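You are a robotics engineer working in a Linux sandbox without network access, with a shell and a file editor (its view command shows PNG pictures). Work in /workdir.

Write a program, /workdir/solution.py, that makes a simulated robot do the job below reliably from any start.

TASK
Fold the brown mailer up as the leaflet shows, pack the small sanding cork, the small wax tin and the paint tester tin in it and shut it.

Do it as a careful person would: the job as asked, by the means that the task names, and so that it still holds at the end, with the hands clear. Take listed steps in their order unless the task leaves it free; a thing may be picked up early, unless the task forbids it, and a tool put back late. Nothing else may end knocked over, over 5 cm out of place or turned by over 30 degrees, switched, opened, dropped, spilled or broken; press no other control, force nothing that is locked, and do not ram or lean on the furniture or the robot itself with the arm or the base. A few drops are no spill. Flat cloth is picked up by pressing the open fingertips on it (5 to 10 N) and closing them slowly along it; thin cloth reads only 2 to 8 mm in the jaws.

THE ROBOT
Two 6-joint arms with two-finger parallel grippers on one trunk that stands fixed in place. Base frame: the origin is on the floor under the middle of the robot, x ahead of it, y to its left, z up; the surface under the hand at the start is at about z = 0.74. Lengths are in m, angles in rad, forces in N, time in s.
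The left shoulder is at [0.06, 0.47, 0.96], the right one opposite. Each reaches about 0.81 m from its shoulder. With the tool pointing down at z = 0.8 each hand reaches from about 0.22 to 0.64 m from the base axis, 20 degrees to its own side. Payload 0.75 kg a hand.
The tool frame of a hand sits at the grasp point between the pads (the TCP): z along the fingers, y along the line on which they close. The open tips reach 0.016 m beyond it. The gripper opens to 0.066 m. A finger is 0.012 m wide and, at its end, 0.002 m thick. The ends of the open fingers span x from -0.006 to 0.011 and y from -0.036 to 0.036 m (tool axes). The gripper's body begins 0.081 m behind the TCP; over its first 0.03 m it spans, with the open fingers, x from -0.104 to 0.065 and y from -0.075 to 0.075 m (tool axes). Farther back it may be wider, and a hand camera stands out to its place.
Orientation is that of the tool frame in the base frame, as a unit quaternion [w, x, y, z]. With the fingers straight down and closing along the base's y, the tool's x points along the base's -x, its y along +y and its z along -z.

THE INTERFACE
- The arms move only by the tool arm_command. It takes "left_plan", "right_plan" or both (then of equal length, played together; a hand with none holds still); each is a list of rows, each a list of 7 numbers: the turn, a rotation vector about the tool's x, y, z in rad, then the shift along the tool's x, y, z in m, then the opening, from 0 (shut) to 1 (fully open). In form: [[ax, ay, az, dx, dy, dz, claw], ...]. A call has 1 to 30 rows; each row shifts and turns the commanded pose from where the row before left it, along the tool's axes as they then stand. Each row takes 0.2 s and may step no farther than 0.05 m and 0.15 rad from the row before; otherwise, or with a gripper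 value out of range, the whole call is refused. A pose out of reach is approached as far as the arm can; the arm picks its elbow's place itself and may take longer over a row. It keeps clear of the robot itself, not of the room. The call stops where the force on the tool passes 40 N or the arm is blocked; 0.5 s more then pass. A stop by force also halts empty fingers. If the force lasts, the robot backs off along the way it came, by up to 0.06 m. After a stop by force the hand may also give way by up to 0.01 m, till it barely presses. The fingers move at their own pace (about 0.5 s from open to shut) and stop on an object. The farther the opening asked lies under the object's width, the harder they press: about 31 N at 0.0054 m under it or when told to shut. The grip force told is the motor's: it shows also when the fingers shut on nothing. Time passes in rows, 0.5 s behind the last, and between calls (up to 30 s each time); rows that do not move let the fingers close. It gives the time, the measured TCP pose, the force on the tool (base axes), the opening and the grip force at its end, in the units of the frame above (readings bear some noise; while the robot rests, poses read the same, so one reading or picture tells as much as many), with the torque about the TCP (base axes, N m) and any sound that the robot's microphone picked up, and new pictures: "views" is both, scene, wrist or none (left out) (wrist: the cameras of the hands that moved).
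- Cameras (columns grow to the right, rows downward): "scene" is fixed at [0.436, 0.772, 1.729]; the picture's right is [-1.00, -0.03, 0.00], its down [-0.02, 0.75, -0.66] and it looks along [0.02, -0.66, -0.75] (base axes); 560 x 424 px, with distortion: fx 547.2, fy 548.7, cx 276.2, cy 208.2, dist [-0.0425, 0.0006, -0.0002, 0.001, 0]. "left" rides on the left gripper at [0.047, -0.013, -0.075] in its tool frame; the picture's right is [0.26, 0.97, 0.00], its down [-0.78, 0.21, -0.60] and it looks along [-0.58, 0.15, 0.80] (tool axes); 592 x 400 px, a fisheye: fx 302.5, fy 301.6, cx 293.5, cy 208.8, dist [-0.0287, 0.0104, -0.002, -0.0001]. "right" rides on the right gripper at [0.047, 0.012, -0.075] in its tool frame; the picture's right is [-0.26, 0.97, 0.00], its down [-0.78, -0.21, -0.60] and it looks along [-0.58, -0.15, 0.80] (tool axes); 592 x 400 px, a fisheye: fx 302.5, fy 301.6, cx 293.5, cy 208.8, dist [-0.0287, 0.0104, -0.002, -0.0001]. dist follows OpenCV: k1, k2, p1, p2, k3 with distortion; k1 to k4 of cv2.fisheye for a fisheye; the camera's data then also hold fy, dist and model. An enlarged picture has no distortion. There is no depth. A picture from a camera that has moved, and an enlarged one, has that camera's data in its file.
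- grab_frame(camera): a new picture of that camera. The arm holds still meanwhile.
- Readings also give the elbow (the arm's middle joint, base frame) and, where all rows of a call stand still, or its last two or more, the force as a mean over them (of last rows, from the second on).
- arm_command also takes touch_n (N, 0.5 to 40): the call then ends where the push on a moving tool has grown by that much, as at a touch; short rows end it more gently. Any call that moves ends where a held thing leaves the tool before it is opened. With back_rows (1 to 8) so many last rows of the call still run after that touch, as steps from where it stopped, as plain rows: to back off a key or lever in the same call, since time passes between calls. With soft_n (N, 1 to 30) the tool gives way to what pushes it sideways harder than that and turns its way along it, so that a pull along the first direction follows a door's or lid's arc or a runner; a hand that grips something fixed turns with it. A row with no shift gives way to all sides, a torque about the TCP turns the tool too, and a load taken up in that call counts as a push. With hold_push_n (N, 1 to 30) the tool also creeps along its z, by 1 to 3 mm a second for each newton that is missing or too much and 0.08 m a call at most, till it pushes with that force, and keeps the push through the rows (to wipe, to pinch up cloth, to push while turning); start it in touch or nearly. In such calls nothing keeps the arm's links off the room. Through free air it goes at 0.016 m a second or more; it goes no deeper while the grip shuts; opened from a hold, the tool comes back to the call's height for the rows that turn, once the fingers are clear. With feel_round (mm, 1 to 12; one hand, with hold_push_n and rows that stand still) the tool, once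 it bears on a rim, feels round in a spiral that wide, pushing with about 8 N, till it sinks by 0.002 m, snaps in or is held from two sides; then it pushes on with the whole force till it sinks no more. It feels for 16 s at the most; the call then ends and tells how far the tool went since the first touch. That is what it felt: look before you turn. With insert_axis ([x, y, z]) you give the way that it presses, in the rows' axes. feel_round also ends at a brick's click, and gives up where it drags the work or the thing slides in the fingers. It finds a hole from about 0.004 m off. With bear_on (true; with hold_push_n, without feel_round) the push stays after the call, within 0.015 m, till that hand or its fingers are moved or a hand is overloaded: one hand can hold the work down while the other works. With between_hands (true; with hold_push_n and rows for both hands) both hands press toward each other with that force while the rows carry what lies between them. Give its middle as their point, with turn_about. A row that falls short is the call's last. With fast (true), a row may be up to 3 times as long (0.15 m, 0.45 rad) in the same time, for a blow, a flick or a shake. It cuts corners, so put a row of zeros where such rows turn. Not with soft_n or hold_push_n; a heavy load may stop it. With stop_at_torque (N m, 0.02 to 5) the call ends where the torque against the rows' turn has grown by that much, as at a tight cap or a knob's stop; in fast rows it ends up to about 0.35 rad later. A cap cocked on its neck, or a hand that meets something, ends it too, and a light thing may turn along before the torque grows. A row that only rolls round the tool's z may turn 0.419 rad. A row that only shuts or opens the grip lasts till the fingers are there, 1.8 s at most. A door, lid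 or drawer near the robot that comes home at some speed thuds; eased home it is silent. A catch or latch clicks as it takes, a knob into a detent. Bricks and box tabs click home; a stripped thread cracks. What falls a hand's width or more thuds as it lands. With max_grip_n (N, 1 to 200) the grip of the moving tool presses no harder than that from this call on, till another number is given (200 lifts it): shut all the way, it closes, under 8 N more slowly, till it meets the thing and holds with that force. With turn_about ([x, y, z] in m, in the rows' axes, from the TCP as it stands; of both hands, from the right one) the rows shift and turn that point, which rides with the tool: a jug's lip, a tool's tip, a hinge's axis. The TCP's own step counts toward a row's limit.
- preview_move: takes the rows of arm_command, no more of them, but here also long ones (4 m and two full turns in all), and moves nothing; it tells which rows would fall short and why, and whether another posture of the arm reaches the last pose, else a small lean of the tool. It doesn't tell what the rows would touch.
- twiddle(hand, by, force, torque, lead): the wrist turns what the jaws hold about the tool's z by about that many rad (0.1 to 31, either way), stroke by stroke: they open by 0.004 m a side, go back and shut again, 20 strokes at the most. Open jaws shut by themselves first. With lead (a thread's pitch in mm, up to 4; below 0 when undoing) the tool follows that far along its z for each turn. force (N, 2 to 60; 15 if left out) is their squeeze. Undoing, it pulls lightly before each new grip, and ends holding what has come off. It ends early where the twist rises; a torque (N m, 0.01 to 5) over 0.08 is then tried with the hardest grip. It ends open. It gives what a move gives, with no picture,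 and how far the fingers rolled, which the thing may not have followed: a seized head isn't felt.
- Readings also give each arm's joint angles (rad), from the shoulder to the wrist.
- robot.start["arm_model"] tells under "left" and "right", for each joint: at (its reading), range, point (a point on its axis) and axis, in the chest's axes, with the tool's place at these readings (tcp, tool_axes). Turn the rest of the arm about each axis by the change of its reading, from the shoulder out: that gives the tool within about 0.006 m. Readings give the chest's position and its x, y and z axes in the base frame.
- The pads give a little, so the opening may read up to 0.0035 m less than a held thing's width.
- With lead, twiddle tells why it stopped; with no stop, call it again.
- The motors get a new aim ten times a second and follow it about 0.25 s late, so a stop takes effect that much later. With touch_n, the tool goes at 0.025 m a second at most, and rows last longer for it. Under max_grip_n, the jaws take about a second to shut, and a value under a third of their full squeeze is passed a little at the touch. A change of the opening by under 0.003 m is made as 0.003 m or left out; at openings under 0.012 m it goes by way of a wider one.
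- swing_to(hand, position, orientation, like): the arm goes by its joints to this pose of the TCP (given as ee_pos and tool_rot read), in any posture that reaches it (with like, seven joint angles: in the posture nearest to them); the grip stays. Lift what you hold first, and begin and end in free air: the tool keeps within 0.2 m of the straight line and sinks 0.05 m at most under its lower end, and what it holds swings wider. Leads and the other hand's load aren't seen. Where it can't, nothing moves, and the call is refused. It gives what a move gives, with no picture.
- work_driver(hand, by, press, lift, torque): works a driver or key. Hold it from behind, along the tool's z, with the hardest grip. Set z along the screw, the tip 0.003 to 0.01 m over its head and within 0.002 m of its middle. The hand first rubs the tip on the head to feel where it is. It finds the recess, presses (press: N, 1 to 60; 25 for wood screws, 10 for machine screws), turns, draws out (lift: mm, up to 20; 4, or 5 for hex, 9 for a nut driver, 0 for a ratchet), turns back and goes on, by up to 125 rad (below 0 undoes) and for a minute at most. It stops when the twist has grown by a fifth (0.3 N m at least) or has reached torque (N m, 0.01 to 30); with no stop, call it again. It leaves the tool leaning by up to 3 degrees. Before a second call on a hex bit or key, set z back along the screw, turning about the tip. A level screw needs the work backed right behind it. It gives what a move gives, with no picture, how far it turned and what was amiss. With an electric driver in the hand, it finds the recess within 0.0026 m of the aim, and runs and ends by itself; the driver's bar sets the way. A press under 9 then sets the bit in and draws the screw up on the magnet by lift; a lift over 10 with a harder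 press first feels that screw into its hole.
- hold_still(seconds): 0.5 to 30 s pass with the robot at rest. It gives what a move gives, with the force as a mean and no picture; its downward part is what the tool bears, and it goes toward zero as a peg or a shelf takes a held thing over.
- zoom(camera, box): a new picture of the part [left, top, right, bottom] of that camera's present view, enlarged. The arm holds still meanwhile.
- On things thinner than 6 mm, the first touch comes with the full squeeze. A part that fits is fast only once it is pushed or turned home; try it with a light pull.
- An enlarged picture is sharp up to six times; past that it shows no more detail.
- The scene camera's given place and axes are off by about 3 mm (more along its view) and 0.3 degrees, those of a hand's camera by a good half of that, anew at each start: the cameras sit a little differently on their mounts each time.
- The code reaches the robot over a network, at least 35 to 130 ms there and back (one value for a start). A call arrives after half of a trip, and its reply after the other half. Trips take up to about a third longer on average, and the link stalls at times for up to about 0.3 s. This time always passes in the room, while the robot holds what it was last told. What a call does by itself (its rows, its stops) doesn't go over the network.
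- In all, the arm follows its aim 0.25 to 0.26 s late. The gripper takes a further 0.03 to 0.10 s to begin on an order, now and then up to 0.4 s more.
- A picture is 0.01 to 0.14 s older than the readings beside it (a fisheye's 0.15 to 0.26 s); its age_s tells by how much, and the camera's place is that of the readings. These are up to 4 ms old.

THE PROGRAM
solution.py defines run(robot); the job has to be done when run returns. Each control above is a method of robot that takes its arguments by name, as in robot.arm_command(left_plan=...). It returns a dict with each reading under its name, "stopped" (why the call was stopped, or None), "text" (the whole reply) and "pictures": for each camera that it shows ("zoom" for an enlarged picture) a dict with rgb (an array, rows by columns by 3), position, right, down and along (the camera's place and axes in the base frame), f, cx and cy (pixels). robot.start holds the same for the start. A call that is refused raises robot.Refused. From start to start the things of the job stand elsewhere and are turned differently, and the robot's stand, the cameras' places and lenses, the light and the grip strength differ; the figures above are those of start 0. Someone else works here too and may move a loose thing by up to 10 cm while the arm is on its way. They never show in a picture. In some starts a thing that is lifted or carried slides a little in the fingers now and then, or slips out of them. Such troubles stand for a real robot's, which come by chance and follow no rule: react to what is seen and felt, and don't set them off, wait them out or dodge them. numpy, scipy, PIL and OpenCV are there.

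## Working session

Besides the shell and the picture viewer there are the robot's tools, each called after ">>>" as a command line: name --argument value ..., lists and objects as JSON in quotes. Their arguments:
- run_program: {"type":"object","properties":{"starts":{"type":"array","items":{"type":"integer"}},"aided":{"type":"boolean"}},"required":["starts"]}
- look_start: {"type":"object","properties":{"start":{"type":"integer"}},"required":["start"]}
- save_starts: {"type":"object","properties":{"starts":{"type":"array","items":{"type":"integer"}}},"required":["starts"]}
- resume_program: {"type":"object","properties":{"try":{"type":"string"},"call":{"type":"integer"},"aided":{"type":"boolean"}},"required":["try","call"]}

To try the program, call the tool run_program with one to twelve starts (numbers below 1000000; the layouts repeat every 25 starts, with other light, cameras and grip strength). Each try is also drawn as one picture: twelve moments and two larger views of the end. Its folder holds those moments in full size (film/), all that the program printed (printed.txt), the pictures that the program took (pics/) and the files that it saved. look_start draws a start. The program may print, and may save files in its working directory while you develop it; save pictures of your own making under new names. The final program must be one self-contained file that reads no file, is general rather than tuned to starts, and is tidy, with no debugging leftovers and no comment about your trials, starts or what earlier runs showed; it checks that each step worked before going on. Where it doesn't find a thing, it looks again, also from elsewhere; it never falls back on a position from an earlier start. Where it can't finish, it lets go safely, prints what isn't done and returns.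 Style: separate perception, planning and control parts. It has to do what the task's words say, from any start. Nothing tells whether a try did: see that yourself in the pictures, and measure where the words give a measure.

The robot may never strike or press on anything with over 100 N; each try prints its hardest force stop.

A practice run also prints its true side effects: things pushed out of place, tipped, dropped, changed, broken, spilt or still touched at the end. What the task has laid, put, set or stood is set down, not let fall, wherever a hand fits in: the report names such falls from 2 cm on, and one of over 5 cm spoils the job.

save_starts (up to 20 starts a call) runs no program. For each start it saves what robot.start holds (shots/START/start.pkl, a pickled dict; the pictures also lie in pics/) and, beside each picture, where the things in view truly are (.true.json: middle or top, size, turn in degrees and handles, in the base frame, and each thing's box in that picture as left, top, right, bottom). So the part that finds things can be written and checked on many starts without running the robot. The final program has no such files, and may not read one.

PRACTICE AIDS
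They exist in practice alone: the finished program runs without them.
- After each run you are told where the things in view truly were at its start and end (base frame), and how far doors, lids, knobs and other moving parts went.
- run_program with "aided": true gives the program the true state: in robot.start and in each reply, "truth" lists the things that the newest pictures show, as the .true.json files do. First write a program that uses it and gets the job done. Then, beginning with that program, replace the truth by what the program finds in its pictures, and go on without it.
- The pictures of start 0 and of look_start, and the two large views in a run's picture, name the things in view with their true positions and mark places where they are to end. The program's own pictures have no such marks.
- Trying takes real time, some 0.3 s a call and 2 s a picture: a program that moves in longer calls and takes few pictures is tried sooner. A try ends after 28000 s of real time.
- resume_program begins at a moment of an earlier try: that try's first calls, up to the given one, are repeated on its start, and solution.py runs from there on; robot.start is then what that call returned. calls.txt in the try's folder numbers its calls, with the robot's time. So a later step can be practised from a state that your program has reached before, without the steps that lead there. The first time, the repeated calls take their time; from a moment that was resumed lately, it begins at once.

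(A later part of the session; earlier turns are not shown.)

```bash
cd /workdir; for s in 117 121; do echo == $s; awk '/fold_sides/{p=1} /pack_things/{p=0} p' runs/059_start$s/log.txt | grep -v '??' | awk '/lock_side/{print} /\[-18  ?(78|73|85|86) /{print} /click/{print} /\[30 8/{print}' | cut -c1-150 | head -32; done
```

```text
== 117
# 415 lock_side 1 | t 722 real 1300  
    465 r [30 83 34] m [ 1  2 -1] f [-1  0 -4] w2 back=89 beR=92 box 430 -32 742 yaw -92 tilt 1
    470 l [-18  78  43] m [ 7  2 12] f [ 0 -1 -8] w26 back=92 feL=95 oL=86 tL=81 iL=31 wL=-1 
    471 l [-18  73  10] m [ 0 -1  4] f [ 1 -1 -3] w33 feL=90 beL=90 oL=89 tL=92 iL=62 
    473 l [-18  85  10] m [ 2 -2  3] f [-1  2 -1] w9 oL=90 tL=70 iL=110 box 431 -34 741 yaw -93 tilt 0
    474 l [-18  85  15] m [ 0 -2 -3] f [-2  3  4] w14 iL=108 
    475 l [-18  85   2] m [ 0 -1  1] f [ 1 -1 -2] w9 iL=111 box 431 -32 741 yaw -92 tilt 0
    476 l [-18  85  15] m [-2 -1 -4] f [ 1 -1  0] w14 tL=68 iL=108 
    477 l [-18  85   2] m [ 0 -1  1] f [ 2 -1 -3] w9 iL=111 
    478 l [-18  85  15] m [-2 -1 -4] f [-1  1  2] w14 iL=108 
    479 l [-18  85   2] m [1 0 1] f [ 0 -1 -2] w9 iL=111 
    480 l [-18  85  15] m [ 0 -1 -3] f [ 1 -1  0] w14 iL=107 
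    482 l [-18  85   2] m [3 0 2] f [ 0 -1 -2] w10 iL=111 
    483 l [-18  85  15] m [-1 -2 -1] f [0 0 0] w15 iL=107 
    484 l [-18  85   2] m [0 0 1] f [ 2 -2 -4] w10 iL=111 
    485 l [-18  85  15] m [-2 -1 -3] f [ 1 -1  0] w15 iL=108 
    486 l [-18  85   2] m [ 0 -1  2] f [ 1 -1 -2] w10 iL=111 beR=91 box 432 -32 741 yaw -94 tilt 0
    487 l [-18  85  15] m [-4  0 -6] f [1 0 3] w14  
    489 l [-18  86  76] m [ 1  0 -2] f [0 0 1] w22 feL=89 oL=52 tL=47 iL=66 beR=89 box 432 -29 742 yaw -95 tilt 0
# 494 lock_side 1 | t 848 real 1658  
    499 l [-18  78  43] m [ 8  2 18] f [  4  -5 -15] w26 feL=124 oL=70 tL=90 iL=18 box 436 -35 741 yaw -96 tilt 0
    500 l [-18  73  10] m [0 0 0] f [0 0 0] w34 feL=118 beL=92 oL=72 tL=85 iL=24 box 439 -39 741 yaw -96 tilt 0
# 510 lock_side 1 | t 873 real 1706  
    514 r [30 85 34] m [ 1  1 -1] f [ 0  0 -4] w2 back=88 box 444 -38 742 yaw -98 tilt 1
    519 l [-18  78  43] m [ 7 -5 18] f [  0   0 -11] w26 back=89 oL=90 tL=51 
    520 l [-18  73  10] m [0 0 0] f [0 0 0] w33 beL=97 iL=48 box 448 -40 741 yaw -99 tilt 0
# 530 lock_side 1 | t 908 real 1774  
    534 r [30 85 34] m [1 3 0] f [-2  1 -3] w2 back=89 beR=88 box 452 -40 743 yaw -100 tilt 1
    539 l [-18  78  43] m [ 6 -6 18] f [  1  -1 -11] w26 back=90 oL=90 tL=51 iL=47 box 452 -41 741 yaw -101 tilt 0
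    540 l [-18  73  10] m [0 0 0] f [0 0 0] w33 beL=94 tL=52 iL=48 wL=-2 box 456 -43 742 yaw -102 tilt 0
# 550 lock_side 1 | t 942 real 1846  
    554 r [30 85 34] m [ 1  2 -1] f [ 0 -2 -6] w2 back=87 beR=88 box 456 -43 742 yaw -103 tilt 0
== 121
# 447 lock_side 1 | t 808 real 1418  
    497 r [30 82 34] m [ 1  1 -2] f [-3  1 -1] w2 back=90 box 429 -35 742 yaw -91 tilt 0
    502 l [-18  78  43] m [6 0 9] f [ 1 -1 -7] w26 back=91 feL=98 oL=88 tL=75 iL=42 wL=-1 
    503 l [-18  73  10] m [ 3 -1  3] f [-1  0 -3] w34 feL=90 oL=89 tL=91 iL=63 
    505 l [-18  85  10] m [ 1 -3  3] f [ 0  0 -3] w9 beL=90 oL=90 tL=70 iL=110 box 428 -37 741 yaw -91 tilt 0
    506 l [-18  85  15] m [-2 -1 -3] f [0 0 1] w14 iL=109 
    507 l [-18  85   2] m [-1 -1  1] f [ 2 -1 -3] w9 iL=111 beR=94 box 426 -35 741 yaw -91 tilt 0
    508 l [-18  85  15] m [-2  1 -5] f [0 0 3] w14  
    510 l [-18  85  15] m [-3  1 -4] f [0 0 3] w14 tL=68 
    511 l [-18  85   2] m [-2  1  1] f [ 3 -3 -4] w9 beR=93 box 427 -34 741 yaw -93 tilt 0
    514 l [-18  85  15] m [-3  2 -6] f [ 2 -2  2] w14  
    515 l [-18  85   2] m [0 1 1] f [ 2 -3 -4] w10 beR=91 box 429 -33 741 yaw -94 tilt 0
    516 l [-18  85  15] m [-2  1 -3] f [ 1 -1  1] w14 iL=108 
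    517 l [-18  85   2] m [-2  1  1] f [ 2 -2 -2] w10 front=82 iL=111 box 431 -34 741 yaw -95 tilt 0
    518 l [-18  85  15] m [-3  2 -4] f [0 0 3] w14 iL=110 
    519 l [-18  85   2] m [-1  0  1] f [ 1 -1 -2] w10 iL=112 
    520 l [-18  86  76] m [ 0  1 -2] f [ 1 -1  1] w22 feL=88 oL=52 tL=46 iL=66 
# 525 lock_side 1 | t 941 real 1733  
    530 l [-18  78  43] m [ 6 -5 17] f [  3  -3 -15] w26 feL=94 oL=90 tL=41 wL=-3 box 433 -37 741 yaw -95 tilt 0
    531 l [-18  73  10] m [0 0 0] f [0 0 0] w33 beL=98 tL=39 box 435 -40 741 yaw -95 tilt 0
# 541 lock_side 1 | t 971 real 1791  
    545 r [30 84 34] m [2 0 0] f [-1  0 -3] w2 back=87 box 435 -39 743 yaw -96 tilt 1
    550 l [-18  78  43] m [ 6 -3 18] f [  3  -3 -14] w26 back=88 oL=90 box 436 -39 741 yaw -97 tilt 0
    551 l [-18  73  10] m [0 0 0] f [0 0 0] w30 beL=97 box 438 -42 741 yaw -98 tilt 0
    553 l [-18  73 139] m [-2  0 -3] f [1 0 2] w46 back=90 box 435 -42 742 yaw -96 tilt 0
# 561 lock_side 1 | t 1009 real 1864  
    565 r [30 83 34] m [1 2 0] f [-2  1 -3] w2 back=87 beR=93 box 439 -43 742 yaw -97 tilt 1
    570 l [-18  78  43] m [ 5 -3 17] f [  3  -3 -13] w26 back=89 oL=90 tL=44 
    571 l [-18  73  10] m [ 0 -2 -1] f [-3  3  2] w36 front=84 feL=89 beL=90 oL=88 tL=65 iL=88 
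    572 l [-18  85  10] m [-2 -4  0] f [-3  3  2] w9 back=92 oL=90 tL=69 iL=111 beR=94 box 438 -46 742 yaw -97 tilt 0
    573 l [-18  85  15] m [-3 -2 -3] f [-2  2  4] w14  
    574 l [-18  85   2] m [-2 -2  1] f [ 2 -1 -3] w9 beR=92 box 438 -44 741 yaw -98 tilt 0
```

```bash
cd /workdir; for s in 104; do echo == $s; awk '/pack_things/{p=1} p' runs/059_start$s/log.txt | cut -c1-190 | head -120; done
```

```text
== 104
# 545 pack_things | t 952 real 1832  
# 545 pack sanding cork | t 952 real 1832  
    546 l [-55  34  36] m [ 1 -1  1] f [-2  2  4] w2  box 430 33 742 yaw -91 tilt 1
    seen sanding cork [433. 401. 749.] 150.0 0 in box [ -3. 368.   9.]
    seen sanding cork [432. -14. 752.] 93.0 0 in box [  3. -46.  12.]
# 573 pack wax tin | t 990 real 1902  
    seen wax tin [334. 401. 750.] 177.0 0 in box [-102.  367.   10.]
    seen wax tin [410.  80. 753.] 114.0 0 in box [-21.  46.  13.]
# 593 pack paint tester tin | t 1021 real 1951  
    seen paint tester tin [335. 496. 753.] -123.0 0 in box [-110.  459.   13.]
    seen paint tester tin [455.  40. 756.] 152.0 0 in box [26.  8. 16.]
# 613 shut | t 1051 real 1996  
# 613 shut_lid | t 1051 real 1996  
# 613 turn_flap -1 ('wing', -1) rim_hold 122 6 | t 1051 real 1996  
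    624 r [ 29  62 114] m [ 0 -1  0] f [-3  3  3] w2 wR=121 
    626 r [ 27  88 114] m [0 0 0] f [ 2 -2 -2] w2 wR=69 
    628 r [ -1  99 186] m [ 0 -1 -1] f [-1  1  3] w24 back=90 
# 632 crimp_flap -1 ('wing', -1) rim_hold | t 1086 real 2068  
    634 r [ 51 105 114] m [-1 -2  2] f [ 1  0 -1] w28  box 428 33 741 yaw -91 tilt 0
    635 r [ 42  61 114] m [-1 -2  2] f [-1 -1  1] w34 wR=126 box 428 33 743 yaw -91 tilt 1
    636 r [ 53  44 114] m [-3 -3  1] f [ 0 -2 -1] w8 wR=172 
    638 r [ 51 105 114] m [1 1 0] f [0 0 0] w29 lid=-1 tL=81 wR=93 box 428 33 741 yaw -91 tilt 0
# 643 turn_flap 1 ('wing', 1) rim_hold 122 6 | t 1102 real 2104  
    662 l [ 32  62 115] m [1 1 1] f [-1  0  2] w2 wL=121 
    664 l [ 30  88 115] m [0 0 1] f [-4  3  3] w2 wL=67 
# 670 crimp_flap 1 ('wing', 1) rim_hold | t 1144 real 2183  
    673 l [ 44  61 115] m [-2 -5  1] f [-2  2  3] w33 wL=128 
    674 l [ 55  44 114] m [-1 -3  2] f [ 2 -4 -3] w8 wL=172 
    676 l [ 53 105 114] m [ 1 -1  1] f [0 0 0] w28 wL=94 
# 681 turn_flap 1 tuck rim_hold 95 10 | t 1160 real 2219  
    685 l [ 60  57 193] m [ 2 -1 -1] f [-1  1  1] w2 lid=-3 
    686 l [ 28  57 162] m [-1 -1  1] f [ 2 -2 -3] w2 lid=1 tuck=92 
    688 l [ 36  57 183] m [ 0 -1  0] f [-1  1  1] w2 lid=-0 tuck=51 
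    ?? 694 fit [-0.4 -2.5 -0.1]
    696 l [ 65  -2 173] m [34 37 10] f [-3 -9 -2] w43 lid=10 tuck=48 tR=82 iR=97 box 469 23 742 yaw -126 tilt 0
  call 697 {'stopped': 'stopped in row 21 (left hand): the arm was blocked (hand on something outside); the commanded pose is now the measured one'}
    697 l [-40   0  82] m [0 0 0] f [0 0 0] w35 lid=36 tuck=53 box 471 20 741 yaw -127 tilt 0
!! While trying to fold the lid: stopped in row 21 (left hand): the arm was blocked (hand on something outside); the commanded pose is now the measured one.
# 697 let_go | t 1208 real 2326  
    698 l [ 44  49 148] m [0 0 0] f [0 0 0] w51 tuck=54 
    699 l [ 35  77 220] m [-1 -3 -7] f [-1  2  3] w51 back=91 lid=25 
    700 r [-26  94  36] m [1 0 0] f [-1  1  1] w66  box 475 23 741 yaw -125 tilt 0
# 707 shut_lid | t 1218 real 2349  
!! While trying to fold the lid: the left hand cannot reach [530.  31. 928.].
# 714 let_go | t 1231 real 2370  
    717 r [-11  82  65] m [-1 -1  1] f [0 1 0] w66  box 474 26 741 yaw -125 tilt 0
# 724 shut_lid | t 1243 real 2396  
!! While trying to fold the lid: the left hand cannot reach [531.  34. 928.].
# 731 let_go | t 1254 real 2414  
    734 r [-10  84  63] m [1 1 1] f [ 0 -6 -5] w66  box 476 27 741 yaw -125 tilt 0
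# 741 shut_lid | t 1267 real 2438  
!! While trying to fold the lid: the left hand cannot reach [533.  34. 928.].
# 748 let_go | t 1277 real 2455  
    751 r [-11  81  65] m [ 0 -2  3] f [ 0  0 -3] w66 lid=24 box 477 29 741 yaw -125 tilt 0
FAILED 758 Traceback (most recent call last):
  File "solution.py", line 2227, in dev_run
    getattr(job,st)()
    ~~~~~~~~~~~~~~~^^
  File "solution.py", line 2204, in h
    return g(s,*a,**k)
  File "solution.py", line 1888, in shut
    self.fold("lid", 84, self.shut_lid)
    ~~~~~~~~~^^^^^^^^^^^^^^^^^^^^^^^^^^
  File "solution.py", line 1891, in fold
    self.achieve(f"fold the {label(name)}", lambda: self.mailer.folds[name] >= least, act, tries)
    ~~~~~~~~~~~~^^^^^^^^^^^^^^^^^^^^^^^^^^^^^^^^^^^^^^^^^^^^^^^^^^^^^^^^^^^^^^^^^^^^^^^^^^^^^^^^^
  File "solution.py", line 1665, in achieve
    raise Unfinished(what)
<run_path>.Unfinished: fold the lid
```

```bash
cd /workdir; for s in 111 109; do echo == $s; grep 'seen.*in box \[' runs/059_start$s/log.txt | tail -6;  awk '/# [0-9]* shut /{p=1} p' runs/059_start$s/log.txt | cut -c1-170 | head -70; done
```

```text
== 111
    seen sanding cork [329. 494. 749.] -29.0 0 in box [-105.  462.    9.]
    seen sanding cork [423. -19. 752.] -87.0 0 in box [  6. -46.  12.]
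    seen wax tin [427. 398. 750.] 3.0 0 in box [  3. 371.  10.]
    seen wax tin [400.  72. 753.] -63.0 0 in box [-19.  45.  13.]
    seen paint tester tin [327. 393. 753.] 148.0 0 in box [-97. 364.  13.]
    seen paint tester tin [441.  33. 756.] 67.0 0 in box [23.  6. 16.]
# 639 shut | t 1104 real 2260  
# 639 shut_lid | t 1104 real 2260  
# 639 turn_flap -1 ('wing', -1) rim_hold 122 6 | t 1104 real 2260  
  call 643 {'heard': 'click, click'}
    643 l [-10  83  66] m [-1  2 -1] f [  2  -5 -13] w50 iL=100 
    648 r [ 56 106 114] m [0 0 0] f [0 0 1] w24 back=89 
    649 r [ 56 106 114] m [ 1 -1  0] f [-1  1  1] w2 lid=-1 
    650 r [ 32  62 115] m [2 0 1] f [ 2 -2 -1] w2 wR=121 
    652 r [ 29  88 115] m [ 1 -1  0] f [-1  1 -1] w2 wR=68 
# 658 crimp_flap -1 ('wing', -1) rim_hold | t 1138 real 2344  
    661 r [ 45  61 115] m [-1 -3  2] f [-1 -1  0] w33 wR=126 box 417 26 743 yaw -91 tilt 1
    662 r [ 56  44 114] m [-1 -3  2] f [ 0 -1  0] w9 lid=-2 wR=171 
    664 r [ 54 106 114] m [ 0  0 -1] f [-1  1  1] w28 iR=96 wR=92 box 417 26 741 yaw -91 tilt 0
# 669 turn_flap 1 ('wing', 1) rim_hold 122 6 | t 1153 real 2384  
    687 l [ 58 106 114] m [2 0 0] f [-2  1  2] w2 wL=-1 
    688 l [ 32  62 115] m [2 0 0] f [-2  1  3] w2 wL=121 feR=91 beR=91 
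    690 l [ 30  88 116] m [1 0 0] f [-2  1  1] w2 wL=68 
# 696 crimp_flap 1 ('wing', 1) rim_hold | t 1194 real 2491  
    699 l [ 44  61 115] m [-2 -6  2] f [-1  0  1] w33 wL=129 
    700 l [ 55  44 114] m [ 0 -3  1] f [ 0 -1  0] w9 wL=171 
    702 l [ 53 106 114] m [0 0 0] f [ 1 -1  0] w29 wL=95 
# 707 turn_flap 1 tuck rim_hold 95 10 | t 1210 real 2533  
    712 l [ 29  57 162] m [ 0 -1  1] f [ 1 -1 -2] w2 lid=0 tuck=92 
    714 l [ 36  57 183] m [ 1 -1  0] f [-1  1  0] w2 lid=-1 tuck=52 
    722 l [ 65  -2 173] m [44 43 17] f [ -3 -12  -3] w42 back=87 lid=-16 tuck=41 box 440 30 748 yaw -106 tilt 4
    724 l [-40   0  82] m [ 3  2 -2] f [-2  1  2] w20 back=89 lid=-3 box 453 25 741 yaw -116 tilt 0
    725 l [-33   0  62] m [  1   7 -11] f [0 0 1] w0  
    727 l [-20   0 104] m [ 0  0 -1] f [0 0 1] w0 tuck=46 
    730 r [-17  85  69] m [ 0  0 -2] f [0 1 0] w50 feR=90 beR=90 
    ?? 738 fit [ 0.2 -2.7  0.5] tuck 72/46
DONE 738 1295 real 2735  
# 738 let_go | t 1295 real 2735  
== 109
    seen sanding cork [337. 405. 749.] 150.0 0 in box [-96. 367.   9.]
    seen sanding cork [427. -12. 752.] 94.0 0 in box [  1. -46.  12.]
    seen wax tin [334. 502. 750.] 27.0 0 in box [-101.  466.   10.]
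    seen wax tin [407.  80. 753.] -29.0 0 in box [-21.  46.  13.]
    seen paint tester tin [436. 401. 753.] -133.0 0 in box [  3. 367.  13.]
    seen paint tester tin [450.  41. 756.] 146.0 0 in box [23.  7. 16.]
# 599 shut | t 1012 real 1990  
# 599 shut_lid | t 1012 real 1990  
# 599 turn_flap -1 ('wing', -1) rim_hold 122 6 | t 1012 real 1990  
    610 r [ 29  62 114] m [ 1 -1  2] f [ 2 -2 -2] w2 wR=121 box 425 33 741 yaw -91 tilt 0
    612 r [ 27  88 114] m [ 0 -1  2] f [ 2 -2 -3] w2 wR=68 
# 618 crimp_flap -1 ('wing', -1) rim_hold | t 1046 real 2064  
    621 r [ 42  61 114] m [-1 -2  2] f [-1 -1  0] w33 wR=123 
    622 r [ 53  44 114] m [-1 -1  2] f [-1 -1  0] w9 wR=170 
    624 r [ 51 106 114] m [ 2  1 -1] f [-1  1  1] w29 wR=92 
    625 r [ 53 145 151] m [1 2 0] f [ 2 -2 -1] w29 lid=-2 
# 629 crimp_flap -1 ('wing', -1) rim_hold | t 1061 real 2098  
# 629 turn_flap -1 ('wing', -1) rim_hold 122 6 | t 1061 real 2098  
    633 r [ 32  62 115] m [ 0 -1 -1] f [ 1 -1  0] w0 wR=143 
    635 r [ 30  88 115] m [1 1 0] f [ 0 -1  0] w0 wR=92 
    636 r [ 30  89 115] m [-1  2 -1] f [ 3 -3 -1] w24 lid=-0 wR=105 
    637 r [  4 100 188] m [1 1 1] f [-2  3  3] w24 wR=92 
# 641 turn_flap -1 ('wing', -1) rim_hold 122 6 | t 1086 real 2146  
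    645 r [ 31  62 115] m [ 0 -1 -1] f [-1  2  1] w0 lid=-2 wR=140 
    647 r [ 29  88 115] m [ 0 -1 -1] f [-1  1  2] w0 wR=92 
    648 r [ 28  87 114] m [ 2 -1  0] f [-1  1  1] w24 lid=-0 wR=111 
    649 r [  1  98 187] m [ 0  0 -1] f [0 0 1] w24 wR=92 
    656 r [ 43  61 115] m [-3 -1  2] f [ 1 -2 -1] w34 wR=122 
    657 r [ 54  44 114] m [-2 -1  2] f [-1 -1 -1] w10 beL=91 wR=170 
    659 r [ 48  97 114] m [0 0 0] f [0 0 0] w38 wR=98 
    ?? 664 fit [-0.6  0.2  0.3] wR 24/98
# 664 crimp_flap -1 ('wing', -1) rim_hold | t 1127 real 2246  
# 664 turn_flap -1 ('wing', -1) rim_hold 122 6 | t 1127 real 2246  
    668 r [ 31  62 115] m [1 2 0] f [-2  1  2] w0 lid=-2 wR=140 
    670 r [ 29  88 115] m [1 1 0] f [ 1 -2 -2] w0 wR=98 box 425 31 741 yaw -91 tilt 0
    671 r [ 30  89 115] m [1 1 0] f [ 1 -1  0] w24 lid=-0 wR=106 
    672 r [  3 100 188] m [3 0 0] f [ 1 -1  1] w24 wR=98 
    ?? 676 fit [-0.4  0.3  0.5] wR 24/98
# 676 turn_flap -1 ('wing', -1) rim_hold 122 6 | t 1152 real 2308  
    680 r [ 31  62 115] m [0 0 1] f [-1  1  1] w0 lid=-2 wR=139 
    682 r [ 29  88 115] m [2 1 1] f [-2  2  2] w0 wR=98 
    683 r [ 31  88 116] m [0 0 0] f [-1  2  3] w24 lid=-0 wR=106 
    684 r [  4 100 188] m [0 3 3] f [ 2 -3 -2] w24 wR=98 
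    ?? 688 fit [ 0.1 -0.2 -0.4] wR 24/98
# 688 turn_flap -1 ('wing', -1) rim_hold 122 6 | t 1177 real 2371  
    692 r [ 32  62 115] m [0 1 0] f [-1  0  2] w0 lid=-2 wR=139 
    694 r [ 29  88 115] m [0 1 0] f [-1  1  0] w0 wR=98 
    695 r [ 30  88 115] m [0 0 0] f [-1  1  1] w24 lid=-0 wR=105 
    696 r [  3 100 188] m [ 1 -1  1] f [-1  1  1] w24 wR=98 
    ?? 700 fit [ 0.3 -0.3 -0.4] wR 24/98
# 700 turn_flap -1 ('wing', -1) rim_hold 122 6 | t 1202 real 2436  
    704 r [ 31  62 115] m [ 1  0 -1] f [0 0 0] w0 lid=-2 wR=141 
    706 r [ 29  88 115] m [1 1 0] f [ 1 -2 -1] w0 wR=98 
    707 r [ 30  89 115] m [ 0  1 -1] f [ 2 -2 -1] w24 lid=-0 wR=105 
    708 r [  3 100 188] m [-1  2  0] f [ 2 -3 -1] w24 wR=98 
    ?? 712 fit [-0.3  0.7 -0.1] wR 25/98
FAILED 712 flap(side, name, hold))
                                   ~~~~~~~~~~~~~~~^^^^^^^^^^^^^^^^^^
  File "solution.py", line 2204, in h
    return g(s,*a,**k)
  File "solution.py", line 1990, in crimp_flap
    self.fold(name, 55, lambda: self.turn_flap(side, name, hold, 122, 6))
    ~~~~~~~~~^^^^^^^^^^^^^^^^^^^^^^^^^^^^^^^^^^^^^^^^^^^^^^^^^^^^^^^^^^^^
  File "solution.py", line 1891, in fold
    self.achieve(f"fold the {label(name)}", lambda: self.mailer.folds[name] >= least, act, tries)
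    ~~~~~~~~~~~~^^^^^^^^^^^^^^^^^^^^^^^^^^^^^^^^^^^^^^^^^^^^^^^^^^^^^^^^^^^^^^^^^^^^^^^^^^^^^^^^^
  File "solution.py", line 1665, in achieve
    raise Unfinished(what)
<run_path>.Unfinished: fold the right wing
```

```bash
cd /workdir; cat src/c_percept.py
```

```text
# ======================================================================================
# Perception
# ======================================================================================


class View:
    """A picture with its camera, whose `frame` has the columns right, down, along and position.

    `white` is the table's colour in that camera. `arms` holds, for each side, the spheres that covered
    that arm. A hand's camera has its `side` and the arm's joint readings `q`.
    """

    def __init__(self, picture, frame=None, white=None, arms=None, side=None, q=None):
        self.arms, self.side, self.q = arms, side, q
        self.rgb = np.asarray(picture["rgb"])
        self.white = white if white is not None else table_colour(self.rgb)
        self.focal = np.array([picture["f"], picture.get("fy", picture["f"])])
        self.centre = np.array([picture["cx"], picture["cy"]])
        self.model, self.dist = picture.get("model"), picture.get("dist")
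        self.frame = frame if frame is not None else self.reported_frame(picture)

    @staticmethod
    def reported_frame(picture):
        R = Rotation.from_matrix(np.stack([picture[k] for k in ("right", "down", "along")], 1)).as_matrix()
        return pose(R, 1000 * np.asarray(picture["position"]))

    def project(self, points, frame=None):
        x, y, z = np.moveaxis(apply(inverse(self.frame if frame is None else frame), points), -1, 0)
        if self.model == "fisheye":
            r = np.hypot(x, y) + 1e-9
            angle = np.minimum(np.arctan2(r, z), 1.6)
            scale = angle * np.polyval([*self.dist[::-1], 1], angle**2) / r
            x, y = x * scale, y * scale
        else:
            x, y = x / np.maximum(z, 1), y / np.maximum(z, 1)
            if self.dist is not None:
                k1, k2, p1, p2, k3 = self.dist
                r2 = np.minimum(x * x + y * y, 2)
                gain = 1 + k1 * r2 + k2 * r2**2 + k3 * r2**3
                x, y = (x * gain + 2 * p1 * x * y + p2 * (r2 + 2 * x * x),
                        y * gain + p1 * (r2 + 2 * y * y) + 2 * p2 * x * y)
        return np.stack([x, y], -1) * self.focal + self.centre

    def shows(self, pixels, margin=3):
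        return np.all((pixels > margin) & (pixels < np.array(self.rgb.shape[1::-1]) - 1 - margin), axis=-1)

    def behind_robot(self, points):
        eye, (stand_x, _, stand_z) = self.frame[:3, 3], apply(*STAND)
        under_stand = eye[0] + (points[..., 0] - eye[0]) * (stand_z - eye[2]) / (points[..., 2] - eye[2]) < stand_x
        centres, radii = np.vstack(list(self.arms.values())) - eye, np.tile(ARM_RADII, 2)
        along = unit(points - eye) @ centres.T
        between = (along > radii + 10) & (along < np.linalg.norm(points - eye, axis=-1)[..., None])
        return np.any(between & ((centres**2).sum(1) - along**2 < radii**2), axis=-1) | (under_stand & (points[..., 2] < stand_z))

    @cached_property
    def colours(self):
        return cv2.GaussianBlur((self.rgb * (self.white.mean() / self.white)).astype(np.float32), (0, 0), 0.6)

    @cached_property
    def lit(self):
        """0 on the robot and on what else is dark, 1 elsewhere."""
        dark = cv2.morphologyEx((self.colours[..., 0] < 70).astype(np.uint8), cv2.MORPH_OPEN, np.ones((9, 9)))
        return 1.0 - cv2.dilate(dark, np.ones((5, 5)))

    @cached_property
    def hues(self):
        """The logarithms of red over blue and of red over green."""
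        logs = np.log(cv2.GaussianBlur(self.colours, (0, 0), 0.8) + 8)
        return logs[..., 0] - logs[..., 2], logs[..., 0] - logs[..., 1]

    @cached_property
    def cardness(self):
        """1 on what has the colour of the card, -1 on what is pale, and 0 in the dark."""
        pale = self.colours[..., 0] > 0.55 * np.percentile(self.colours[::4, ::4, 0], 80)
        return np.clip((self.hues[0] - 0.19) / 0.08, -1.0 * pale, 1) * self.lit

    @cached_property
    def contrasts(self):
        """Brownness and brightness, each as a share of that of the brightest card nearby."""
        red, _, blue = np.moveaxis(self.colours, -1, 0)
        light = cv2.GaussianBlur(cv2.dilate(red, np.ones((15, 15))), (0, 0), 5) + 20
        return (red - blue) / (0.3 * light), red / light


def table_colour(rgb):
    """The table is the least brown of the large, bright things in view."""
    colours = cv2.blur(rgb, (5, 5))[::4, ::4].reshape(-1, 3) + 1.0
    colours = colours[colours[:, 0] > 0.6 * np.percentile(colours[:, 0], 90)]
    brown = np.log(colours[:, 0] / colours[:, 2])
    return np.median(colours[brown < np.percentile(brown, 10) + 0.12], axis=0)


def sample(image, pixels):
    return map_coordinates(image, [pixels[..., 1], pixels[..., 0]], order=1, cval=0.0)


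# ---- the mailer's edges in a picture


def _rims():
    """Points all round each panel as it lies flat: the panel's number, the place, the way out, and whether it is a crease."""
    rims = []
    for number, panel in enumerate(PANELS.values()):
        sense = np.sign(cv2.contourArea(panel.polygon.astype(np.float32), True))
        corners = np.c_[panel.polygon, np.full(len(panel.polygon), CARD / 2)]
        for i, (a, b) in enumerate(zip(corners, np.roll(corners, -1, axis=0))):
            count = int(np.linalg.norm(b - a) / 4.5)
            rims += [(number, a + (k + 0.5) / count * (b - a), sense * np.cross(unit(b - a), EZ), i in panel.creased)
                     for k in range(count)]
    return [np.array(column) for column in zip(*rims)]


RIM_PANEL, RIM_PLACE, RIM_OUT, RIM_CREASED = _rims()
PANEL_BOUNDS = [ConvexHull(panel.polygon).equations for panel in PANELS.values()]


class Edges:
    """The rim points that a camera should see as edges. `placements` has a row of panel poses for each case.

    Only the panels in `hiding`, as they stand in the first case, are taken to hide or back an edge.
    """

    def __init__(self, view, camera, placements, rims=slice(None), hiding=range(len(PANELS))):
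        case, rim = (grid.ravel() for grid in np.meshgrid(np.arange(len(placements)), np.arange(len(RIM_PANEL))[rims]))
        T, eye = placements[case, RIM_PANEL[rim]], camera[:3, 3]
        middle = np.einsum("nij,nj->ni", T[:, :3, :3], RIM_PLACE[rim]) + T[:, :3, 3]
        out, up = np.einsum("nij,nj->ni", T[:, :3, :3], RIM_OUT[rim]), T[:, :3, 2]
        sight = unit(eye - middle)
        facing, facing_cut = (sight * up).sum(1), (sight * out).sum(1)
        face = np.sign(facing)
        points = middle + CARD / 2 * face[:, None] * up
        pixels = view.project(points, camera)
        across = unit(view.project(points + 0.1 * np.cross(out, up), camera) - pixels) @ [[0, 1], [-1, 0]]
        across *= np.sign(((view.project(points + 0.1 * out, camera) - pixels) * across).sum(1))[:, None]
        cut = ((view.project(2 * middle - points, camera) - pixels) * across).sum(1).clip(0) * ~RIM_CREASED[rim]
        near, far = (np.min([ray_hits(placements[0, k], PANEL_BOUNDS[k], eye, middle + beyond * out) for k in hiding], axis=0)
                     for beyond in (1.5, 4.5))
        backed = np.isfinite(np.minimum(near, far))
        seen = view.shows(pixels) & (near > 0.999) & (sample(view.lit, pixels) > 0.9) & (np.abs(facing) > -0.15 * facing_cut)
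        seen &= ~RIM_CREASED[rim] | (~backed & (facing < -0.15))
        seen[seen] = ~view.behind_robot(apply(view.frame @ inverse(camera), points[seen]))
        self.view = view
        self.case, self.rim, self.pixels, self.across, self.cut, self.backed = (
            column[seen] for column in (case, rim, pixels, across, cut, backed))
        self.length = np.hypot(facing, facing_cut)[seen]
        self.plain = ~self.backed | (self.cut > 1)  # the others show only where the light falls differently
        self.flat = RIM_PLACE[self.rim] + CARD / 2 * face[seen, None] * EZ

    def response(self, shifts):
        """For each edge and each shift across it, how much the picture looks like the end of a face there.

        The card's brown ends there, and where the cut is turned toward the camera, it shows as a dark line.
        """
        brownness, brightness = self.view.contrasts

        def drop(image, beyond):
            inside, outside = (sample(image, self.pixels[:, None] + (shifts + beyond + d)[..., None] * self.across[:, None])
                               for d in (-1.3, 1.3))
            return inside - outside

        step = drop(brownness, 0)
        line = drop(brightness, 0) - drop(brightness, self.cut[:, None])
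        return np.where(self.backed[:, None], np.abs(step), step) + line

    def find(self, reach):
        """How far across each edge the picture has it, within `reach` pixels, and whether it has it at all."""
        shifts = np.linspace(-reach, reach, 49)
        response = self.response(shifts)
        best = (response * (1 - 0.02 * np.abs(shifts).clip(3, 25))).argmax(1)
        strong = response[np.arange(len(best)), best] > np.where(self.backed, 0.15, 0.25)
        return shifts[best], strong & (np.abs(shifts[best]) < reach)

    def moved(self, camera, placements):
        """How far across themselves the edges move when the camera and the panels stand like this."""
        T = placements[RIM_PANEL[self.rim]]
        points = np.einsum("nij,nj->ni", T[:, :3, :3], self.flat) + T[:, :3, 3]
        return ((self.view.project(points, camera) - self.pixels) * self.across).sum(1)


def ray_hits(placement, bounds, eye, points):
    """At which multiple of the way from the eye to each point a panel is met; infinite where it is not."""
    eye, points = apply(inverse(placement), eye), apply(inverse(placement), points)
    share = (CARD / 2 - eye[2]) / (points[:, 2] - eye[2] + 1e-9)
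    met = eye[:2] + share[:, None] * (points - eye)[:, :2]
    return np.where((share > 0) & np.all(met @ bounds[:, :2].T + bounds[:, 2] < 0, axis=1), share, np.inf)


def settle(views, stage, x, spreads, reaches):
    """Adjusts the numbers `x`, believed to lie within `spreads` of zero, till the edges lie on those in the views.

    `stage(x)` gives a camera pose and the panels' poses for each view.
    """
    x = np.array(x, float) / spreads
    for reach in reaches:
        edges = [Edges(view, camera, placements[None]) for view, (camera, placements) in zip(views, stage(x * spreads))]
        shifts, found = (np.concatenate(column) for column in zip(*(e.find(reach) for e in edges)))
        slopes = np.array([np.concatenate([e.moved(*setting) for e, setting in zip(edges, stage((x + dx) * spreads))])
                           for dx in 1e-3 * np.eye(len(x))]).T / 1e-3
        change = np.zeros(len(x))
        for scale in np.array([1, 0.5, 0.3, 0.2, 0.2]) * reach:
            weighted = slopes.T * found / (1 + ((shifts - slopes @ change) / scale) ** 2) / max(1.5, reach / 2) ** 2
            change = np.linalg.solve(weighted @ slopes + np.eye(len(x)), weighted @ shifts - x)
        x += change
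    return x * spreads


def agreement(views, cameras, mailer):
    """For each panel, how many edge points should be seen in the views, and how many of them are."""
    counts = np.zeros((2, len(PANELS)))
    for view, camera in zip(views, cameras):
        edges = Edges(view, camera, mailer.placements()[None])
        found = edges.find(2.5)[1]
        for count, which in zip(counts, (found | edges.plain, found)):
            np.add.at(count, RIM_PANEL[edges.rim[which]], 1)
    return counts


# ---- finding the mailer


ALL_PLACES = np.mgrid[180:640:23, -420:260:23, -180:180:12].reshape(3, -1).T


def rough_frame(views, mailer, anywhere):
    """The frame in which the mailer best covers what looks like card: near where it is thought to be, or anywhere."""
    T = Mailer(np.eye(4), mailer.folds).placements()[RIM_PANEL]
    thought = place_of(mailer.frame)

    def card_at(places, every, beyond):
        points = np.einsum("nij,nj->ni", T[:, :3, :3], RIM_PLACE + beyond * RIM_OUT) + T[:, :3, 3]
        (x, y, yaw), (u, v, z) = np.moveaxis(places[..., None], -2, 0), points[::every].T
        world = np.stack([x + u * cosd(yaw) - v * sind(yaw), y + u * sind(yaw) + v * cosd(yaw), TABLE_Z + z + 0 * x], -1)
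        return np.array([sample(view.cardness, view.project(world)) for view in views])

    def cover(places, every, slack):
        inside, outside = card_at(places, every, -slack), card_at(places, every, slack)
        scores = np.minimum(inside, 2 * inside) + 3 * inside.clip(0) * (-outside).clip(0)
        return scores.mean((0, -1)) - np.abs(wrap(places[..., 2] - thought[2])) / 9000

    places = thought[None]
    if anywhere:
        places = np.vstack([places, ALL_PLACES[np.argsort(-cover(ALL_PLACES, 17, 14))[:20]]])
    for step in (12, 12, 6, 6, 3, 3, 1.5):
        around = places[:, None] + step * np.array(list(product((0, -1, 1), (0, -1, 1), (0, -0.4, 0.4))))
        scores = cover(around, 5, max(step * 0.7, 3))
        places = around[np.arange(len(places)), scores.argmax(1)]
    return on_table(*places[scores.max(1).argmax()])


def search_fold(views, mailer, name):
    """The angle of a crease at which the panels that it carries show the most edges."""
    carried = [k for k, other in enumerate(PANELS) if hangs_on(other, name)]
    others = [k for k in range(len(PANELS)) if k not in carried]
    rims = np.flatnonzero(np.isin(RIM_PANEL, carried) & ~RIM_CREASED)
    angles = np.arange(-24, 140, 1.0 if len(carried) > 3 else 2.0)
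    placements = np.array([mailer.folded({name: angle}).placements() for angle in angles])
    every = 1 + len(rims) // 90
    scores = -np.abs(angles - mailer.folds[name]) / 15
    for view in views:
        edges = Edges(view, view.frame, placements, rims[::every], others)
        taken = Edges(view, view.frame, placements[:1], ~np.isin(RIM_PANEL, carried) & ~RIM_CREASED, others).pixels
        new = cdist(edges.pixels, taken).min(1, initial=9) > 4
        strength = edges.response(np.arange(-2.0, 3.0)).max(1) / np.where(edges.backed, 0.12, 0.25)
        evidence = np.clip(strength - 1, np.where(edges.plain, -1, -0.2), np.where(new, 1, 0.2))
        scores += every * np.bincount(edges.case, evidence * edges.length, len(angles))
    return angles[scores.argmax()] if scores.max() > 4 else mailer.folds[name]


def refine_mailer(views, mailer, loose):
    """The mailer that fits the edges best, near the one given; and for each panel its `agreement` with them."""
    folds = [12.0 if name in loose else 4.0 if name in mailer.free_folds() else 0.001 for name in PANELS]
    spreads = np.r_[10, 10, 0.7, 0.01, 0.01, 0.1, folds, np.tile(np.repeat([0.4, 0.002], 3), len(views))]

    def unpack(x):
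        place, folds, errors = np.split(x, [6, 6 + len(PANELS)])
        return (Mailer(mailer.frame @ nudge(place), {name: mailer.folds[name] + d for name, d in zip(PANELS, folds)}),
                [view.frame @ nudge(error) for view, error in zip(views, errors.reshape(-1, 6))])

    def stage(x):
        fitted, cameras = unpack(x)
        return zip(cameras, [fitted.placements()] * len(views))

    fitted, cameras = unpack(settle(views, stage, 0 * spreads, spreads, (10, 6, 4, 3)))
    return fitted, agreement(views, cameras, fitted)


def fit_mailer(views, expected, loose):
    """The mailer as the views show it, or None.

    The creases named in `loose` may be far from what is expected; the first of them has to be in sight.
    """
    for anywhere in (False, True):
        mailer = Mailer(rough_frame(views, expected, anywhere), expected.folds)
        mailer, (due, seen) = refine_mailer(views, mailer, loose)
        for doubtful in (loose, ()):
            before = mailer
            for name, lacking in zip(PANELS, due - 1.6 * seen):
                if name in doubtful or (lacking > 3 and name in mailer.free_folds()):
                    mailer = mailer.folded({name: search_fold(views, mailer, name)})
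            if mailer is not before:
                mailer, (due, seen) = refine_mailer(views, mailer, loose)
        in_doubt = any(seen[[hangs_on(other, name) for other in PANELS]].sum() < 8 for name in loose[:1])
        if seen.sum() > max(0.7 * due.sum(), 60) and not in_doubt:
            return Mailer(on_table(*place_of(mailer.frame)), mailer.folds | mailer.locked_folds())
    return None


# ---- calibration


def sight_blank(view, frame):
    """The camera pose, in the frame of the flat blank, from which it looks as in this view; or None."""
    blank, camera = Mailer(np.eye(4)), inverse(frame) @ view.frame
    rims = np.flatnonzero(~RIM_CREASED)[::3]
    inside, outside = (RIM_PLACE[rims] + d * RIM_OUT[rims] for d in (-5, 5))

    def cover(camera):
        return (sample(view.cardness, view.project(inside, camera)) - sample(view.cardness, view.project(outside, camera))).sum()

    if view.side is None:
        camera = inverse(rough_frame([view], Mailer(frame), False)) @ view.frame
    else:
        camera = max((camera @ nudge([0, 0, 0, *turns]) for turns in product(np.arange(-4, 5) * 0.04, repeat=3)), key=cover)
    spreads = np.repeat([15.0, 0.06], 3)
    camera = camera @ nudge(settle([view], lambda x: [(camera @ nudge(x), blank.placements())], np.zeros(6), spreads,
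                                   (24, 24, 16, 10, 6, 4, 3)))
    due, seen = agreement([view], [camera], blank).sum(1)
    return camera if seen > max(0.65 * due, 80) else None


def find_blank(views):
    """The frame of the flat blank, as well as uncalibrated cameras tell it; or None."""
    for view in sorted(views, key=lambda view: view.side is not None):
        frame = rough_frame([view], Mailer(BENCH), True)
        if sight_blank(view, frame) is not None:
            return frame
    return None


class Calibration(NamedTuple):
    arms: dict
    scene: np.ndarray

    def camera(self, side, q):
        return self.scene if side is None else self.arms[side].tool(q) @ self.arms[side].mount


class Calibrator:
    """Works out how the arms and cameras truly stand from views of the flat blank."""

    ARM_SPREADS = np.array([[1.5, 1.5, 3, 0.003, 0.003, 0.003],  # the camera on the hand
                            [0.004, 0.008, 0.006, 0.05, 0.05, 0.05],  # the joints
                            [7, 4, 1, 0.005, 0.005, 0.015]])  # the base
    SCENE_SPREADS = np.array([3, 3, 6, 0.006, 0.006, 0.006])
    BLANK_SPREADS = np.array([30, 30, 0.01, 1e-4, 1e-4, 0.2])
    SIGHTING_NOISE = np.repeat([0.2, 0.001], 3)

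    def __init__(self, reported):
        self.reported, self.frames, self.sightings = reported, [], []

    def _calibration(self, x):
        arms = {}
        for (side, arm), (mount, offsets, base) in zip(self.reported.arms.items(), x[:36].reshape(2, 3, 6)):
            at_shoulder = pose(p=shoulder(side))
            arms[side] = Linkage(side, arm.mount @ nudge(mount), offsets, at_shoulder @ nudge(base) @ inverse(at_shoulder))
        return Calibration(arms, self.reported.scene @ nudge(x[36:42]))

    def _add(self, view, frame):
        camera, flat = sight_blank(view, frame), Mailer(np.eye(4)).placements()
        if camera is not None:
            edges = Edges(view, camera, flat[None])
            slopes = np.array([edges.moved(camera @ nudge(dx), flat) for dx in 1e-4 * np.eye(6)])[:, edges.find(2.5)[1]] / 1e-4
            weight = np.linalg.cholesky(np.linalg.inv(np.linalg.inv(slopes @ slopes.T) + np.diag(self.SIGHTING_NOISE**2))).T
            self.sightings.append((view.side, view.q, len(self.frames) - 1, inverse(camera), weight))

    def refined(self, views, frame):
        """The calibration that fits these views, with the blank at about `frame`, and all earlier ones."""
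        self.frames.append(frame)
        for view in views:
            self._add(view, frame)
        spreads = np.concatenate([*self.ARM_SPREADS, *self.ARM_SPREADS, self.SCENE_SPREADS] + [self.BLANK_SPREADS] * len(self.frames))

        def misfits(x):
            calibration = self._calibration(x)
            blanks = [inverse(frame @ nudge(error)) for frame, error in zip(self.frames, x[42:].reshape(-1, 6))]
            return np.array([weight @ as_nudge(seen @ blanks[k] @ calibration.camera(side, q))
                             for side, q, k, seen, weight in self.sightings]).reshape(-1, 6)

        x, trust = 0 * spreads, 1.0
        for tolerance in (30, 10, 6, 6):
            x = least_squares(lambda x: np.r_[x / spreads, (trust * misfits(x)).ravel()], x, x_scale=spreads, max_nfev=6).x
            trust = 1 / np.hypot(1, np.linalg.norm(misfits(x), axis=1, keepdims=True) / tolerance)
        return self._calibration(x)


# ---- finding the things


def table_grid(low, high, step, height):
    x, y = np.mgrid[low[0]:high[0]:step, low[1]:high[1]:step]
    return np.stack([x, y, np.full(x.shape, TABLE_Z + height)], -1)


def edge_field(images, least, blur):
    """Two maps that tell which way edges run; they fade where the slope is under `least`."""
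    dx, dy = np.gradient(np.asarray(images, np.float32), axis=(1, 2))
    xx, xy, yy = (cv2.GaussianBlur(term.sum(0), (0, 0), blur) for term in (dx * dx, dx * dy, dy * dy))
    return np.array([xx - yy, 2 * xy]) / (xx + yy + least**2)


def pixels_per_mm(view, points):
    to_eye = view.frame[:3, 3] - points
    return view.focal[0] * to_eye[..., 2] / (to_eye**2).sum(-1)


def match_top(thing, view, grid, yaws, least_slope):
    """The place on a grid at which a thing's top fits the view best; and how well its outline and its colour do."""
    pixels, step = view.project(grid), grid[1, 0, 0] - grid[0, 0, 0]
    usable = view.shows(pixels) & (pixels_per_mm(view, grid) > 0.27) & (np.hypot(grid[..., 0], grid[..., 1]) < 800)
    brown, red = (sample(hue, pixels) for hue in view.hues)
    colour = usable.astype(np.float32)
    for value, (low, high) in ((brown, thing.brownness), (red - 0.35 * brown, thing.redness)):
        colour *= (low < value) & (value < high)
    edges = edge_field([np.log(sample(c, pixels) + 30) for c in np.moveaxis(view.colours, -1, 0)], least_slope * step, 0.8) * usable
    across = np.arange(-(44 // step), 44 // step + 1) * step
    x, y = np.meshgrid(across, across, indexing="ij")
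    matches = []
    for yaw in [0] if thing.is_round else yaws:
        beyond = np.hypot(x, y) - thing.radius if thing.is_round else np.maximum(
            np.abs(x * cosd(yaw) + y * sind(yaw)) - thing.length / 2, np.abs(y * cosd(yaw) - x * sind(yaw)) - thing.width / 2)
        top = np.clip(0.5 - beyond / step / 2, 0, 1)
        rim = edge_field([top], 2.0, 0.1)
        outline = sum(cv2.filter2D(e, -1, r) for e, r in zip(edges, rim)) / np.hypot(*rim).sum()
        filling = cv2.filter2D(colour, -1, top / top.sum())
        best = np.unravel_index((outline * (0.3 + filling)).argmax(), outline.shape)
        matches.append((on_table(*grid[best][:2], yaw), outline[best], filling[best]))
    return max(matches, key=lambda match: match[1] * (0.3 + match[2]))


def find_thing(thing, view):
    """Where a thing seems to lie, or None; and whether it is seen well enough to be sure."""
    rough = place_of(match_top(thing, view, table_grid((190, -450), (720, 680), 2.0, thing.height + 1), range(0, 180, 10), 0.04)[0])
    grid = table_grid(rough[:2] - 50, rough[:2] + 50, 0.8, thing.height + 1)
    place, outline, filling = match_top(thing, view, grid, rough[2] + np.arange(-8, 9, 2), 0.05)
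    if outline > 0.55 and filling > 0.35:
        return place, pixels_per_mm(view, place[:3, 3]) > 0.45
    return place if outline > 0.38 and filling > 0.45 else None, False


def bare_spots(view, spots):
    """Those of the spots round which nothing is seen to lie on the table."""
    around = table_grid((-48, -48), (49, 49), 4.0, -TABLE_Z)
    bare = []
    for spot in spots:
        points = apply(spot, around)
        pixels = view.project(points)
        slope = np.hypot(*np.gradient(np.log(sample(view.colours[..., 2], pixels) + 30)))
        seen = view.shows(pixels, 12) & ~view.behind_robot(points) & (np.linalg.norm(around, axis=-1) < 50)
        if np.sum((slope > 0.2) & (cv2.erode(seen.astype(np.uint8), np.ones((5, 5))) > 0)) < 8:
            bare.append(spot)
    return bare
```

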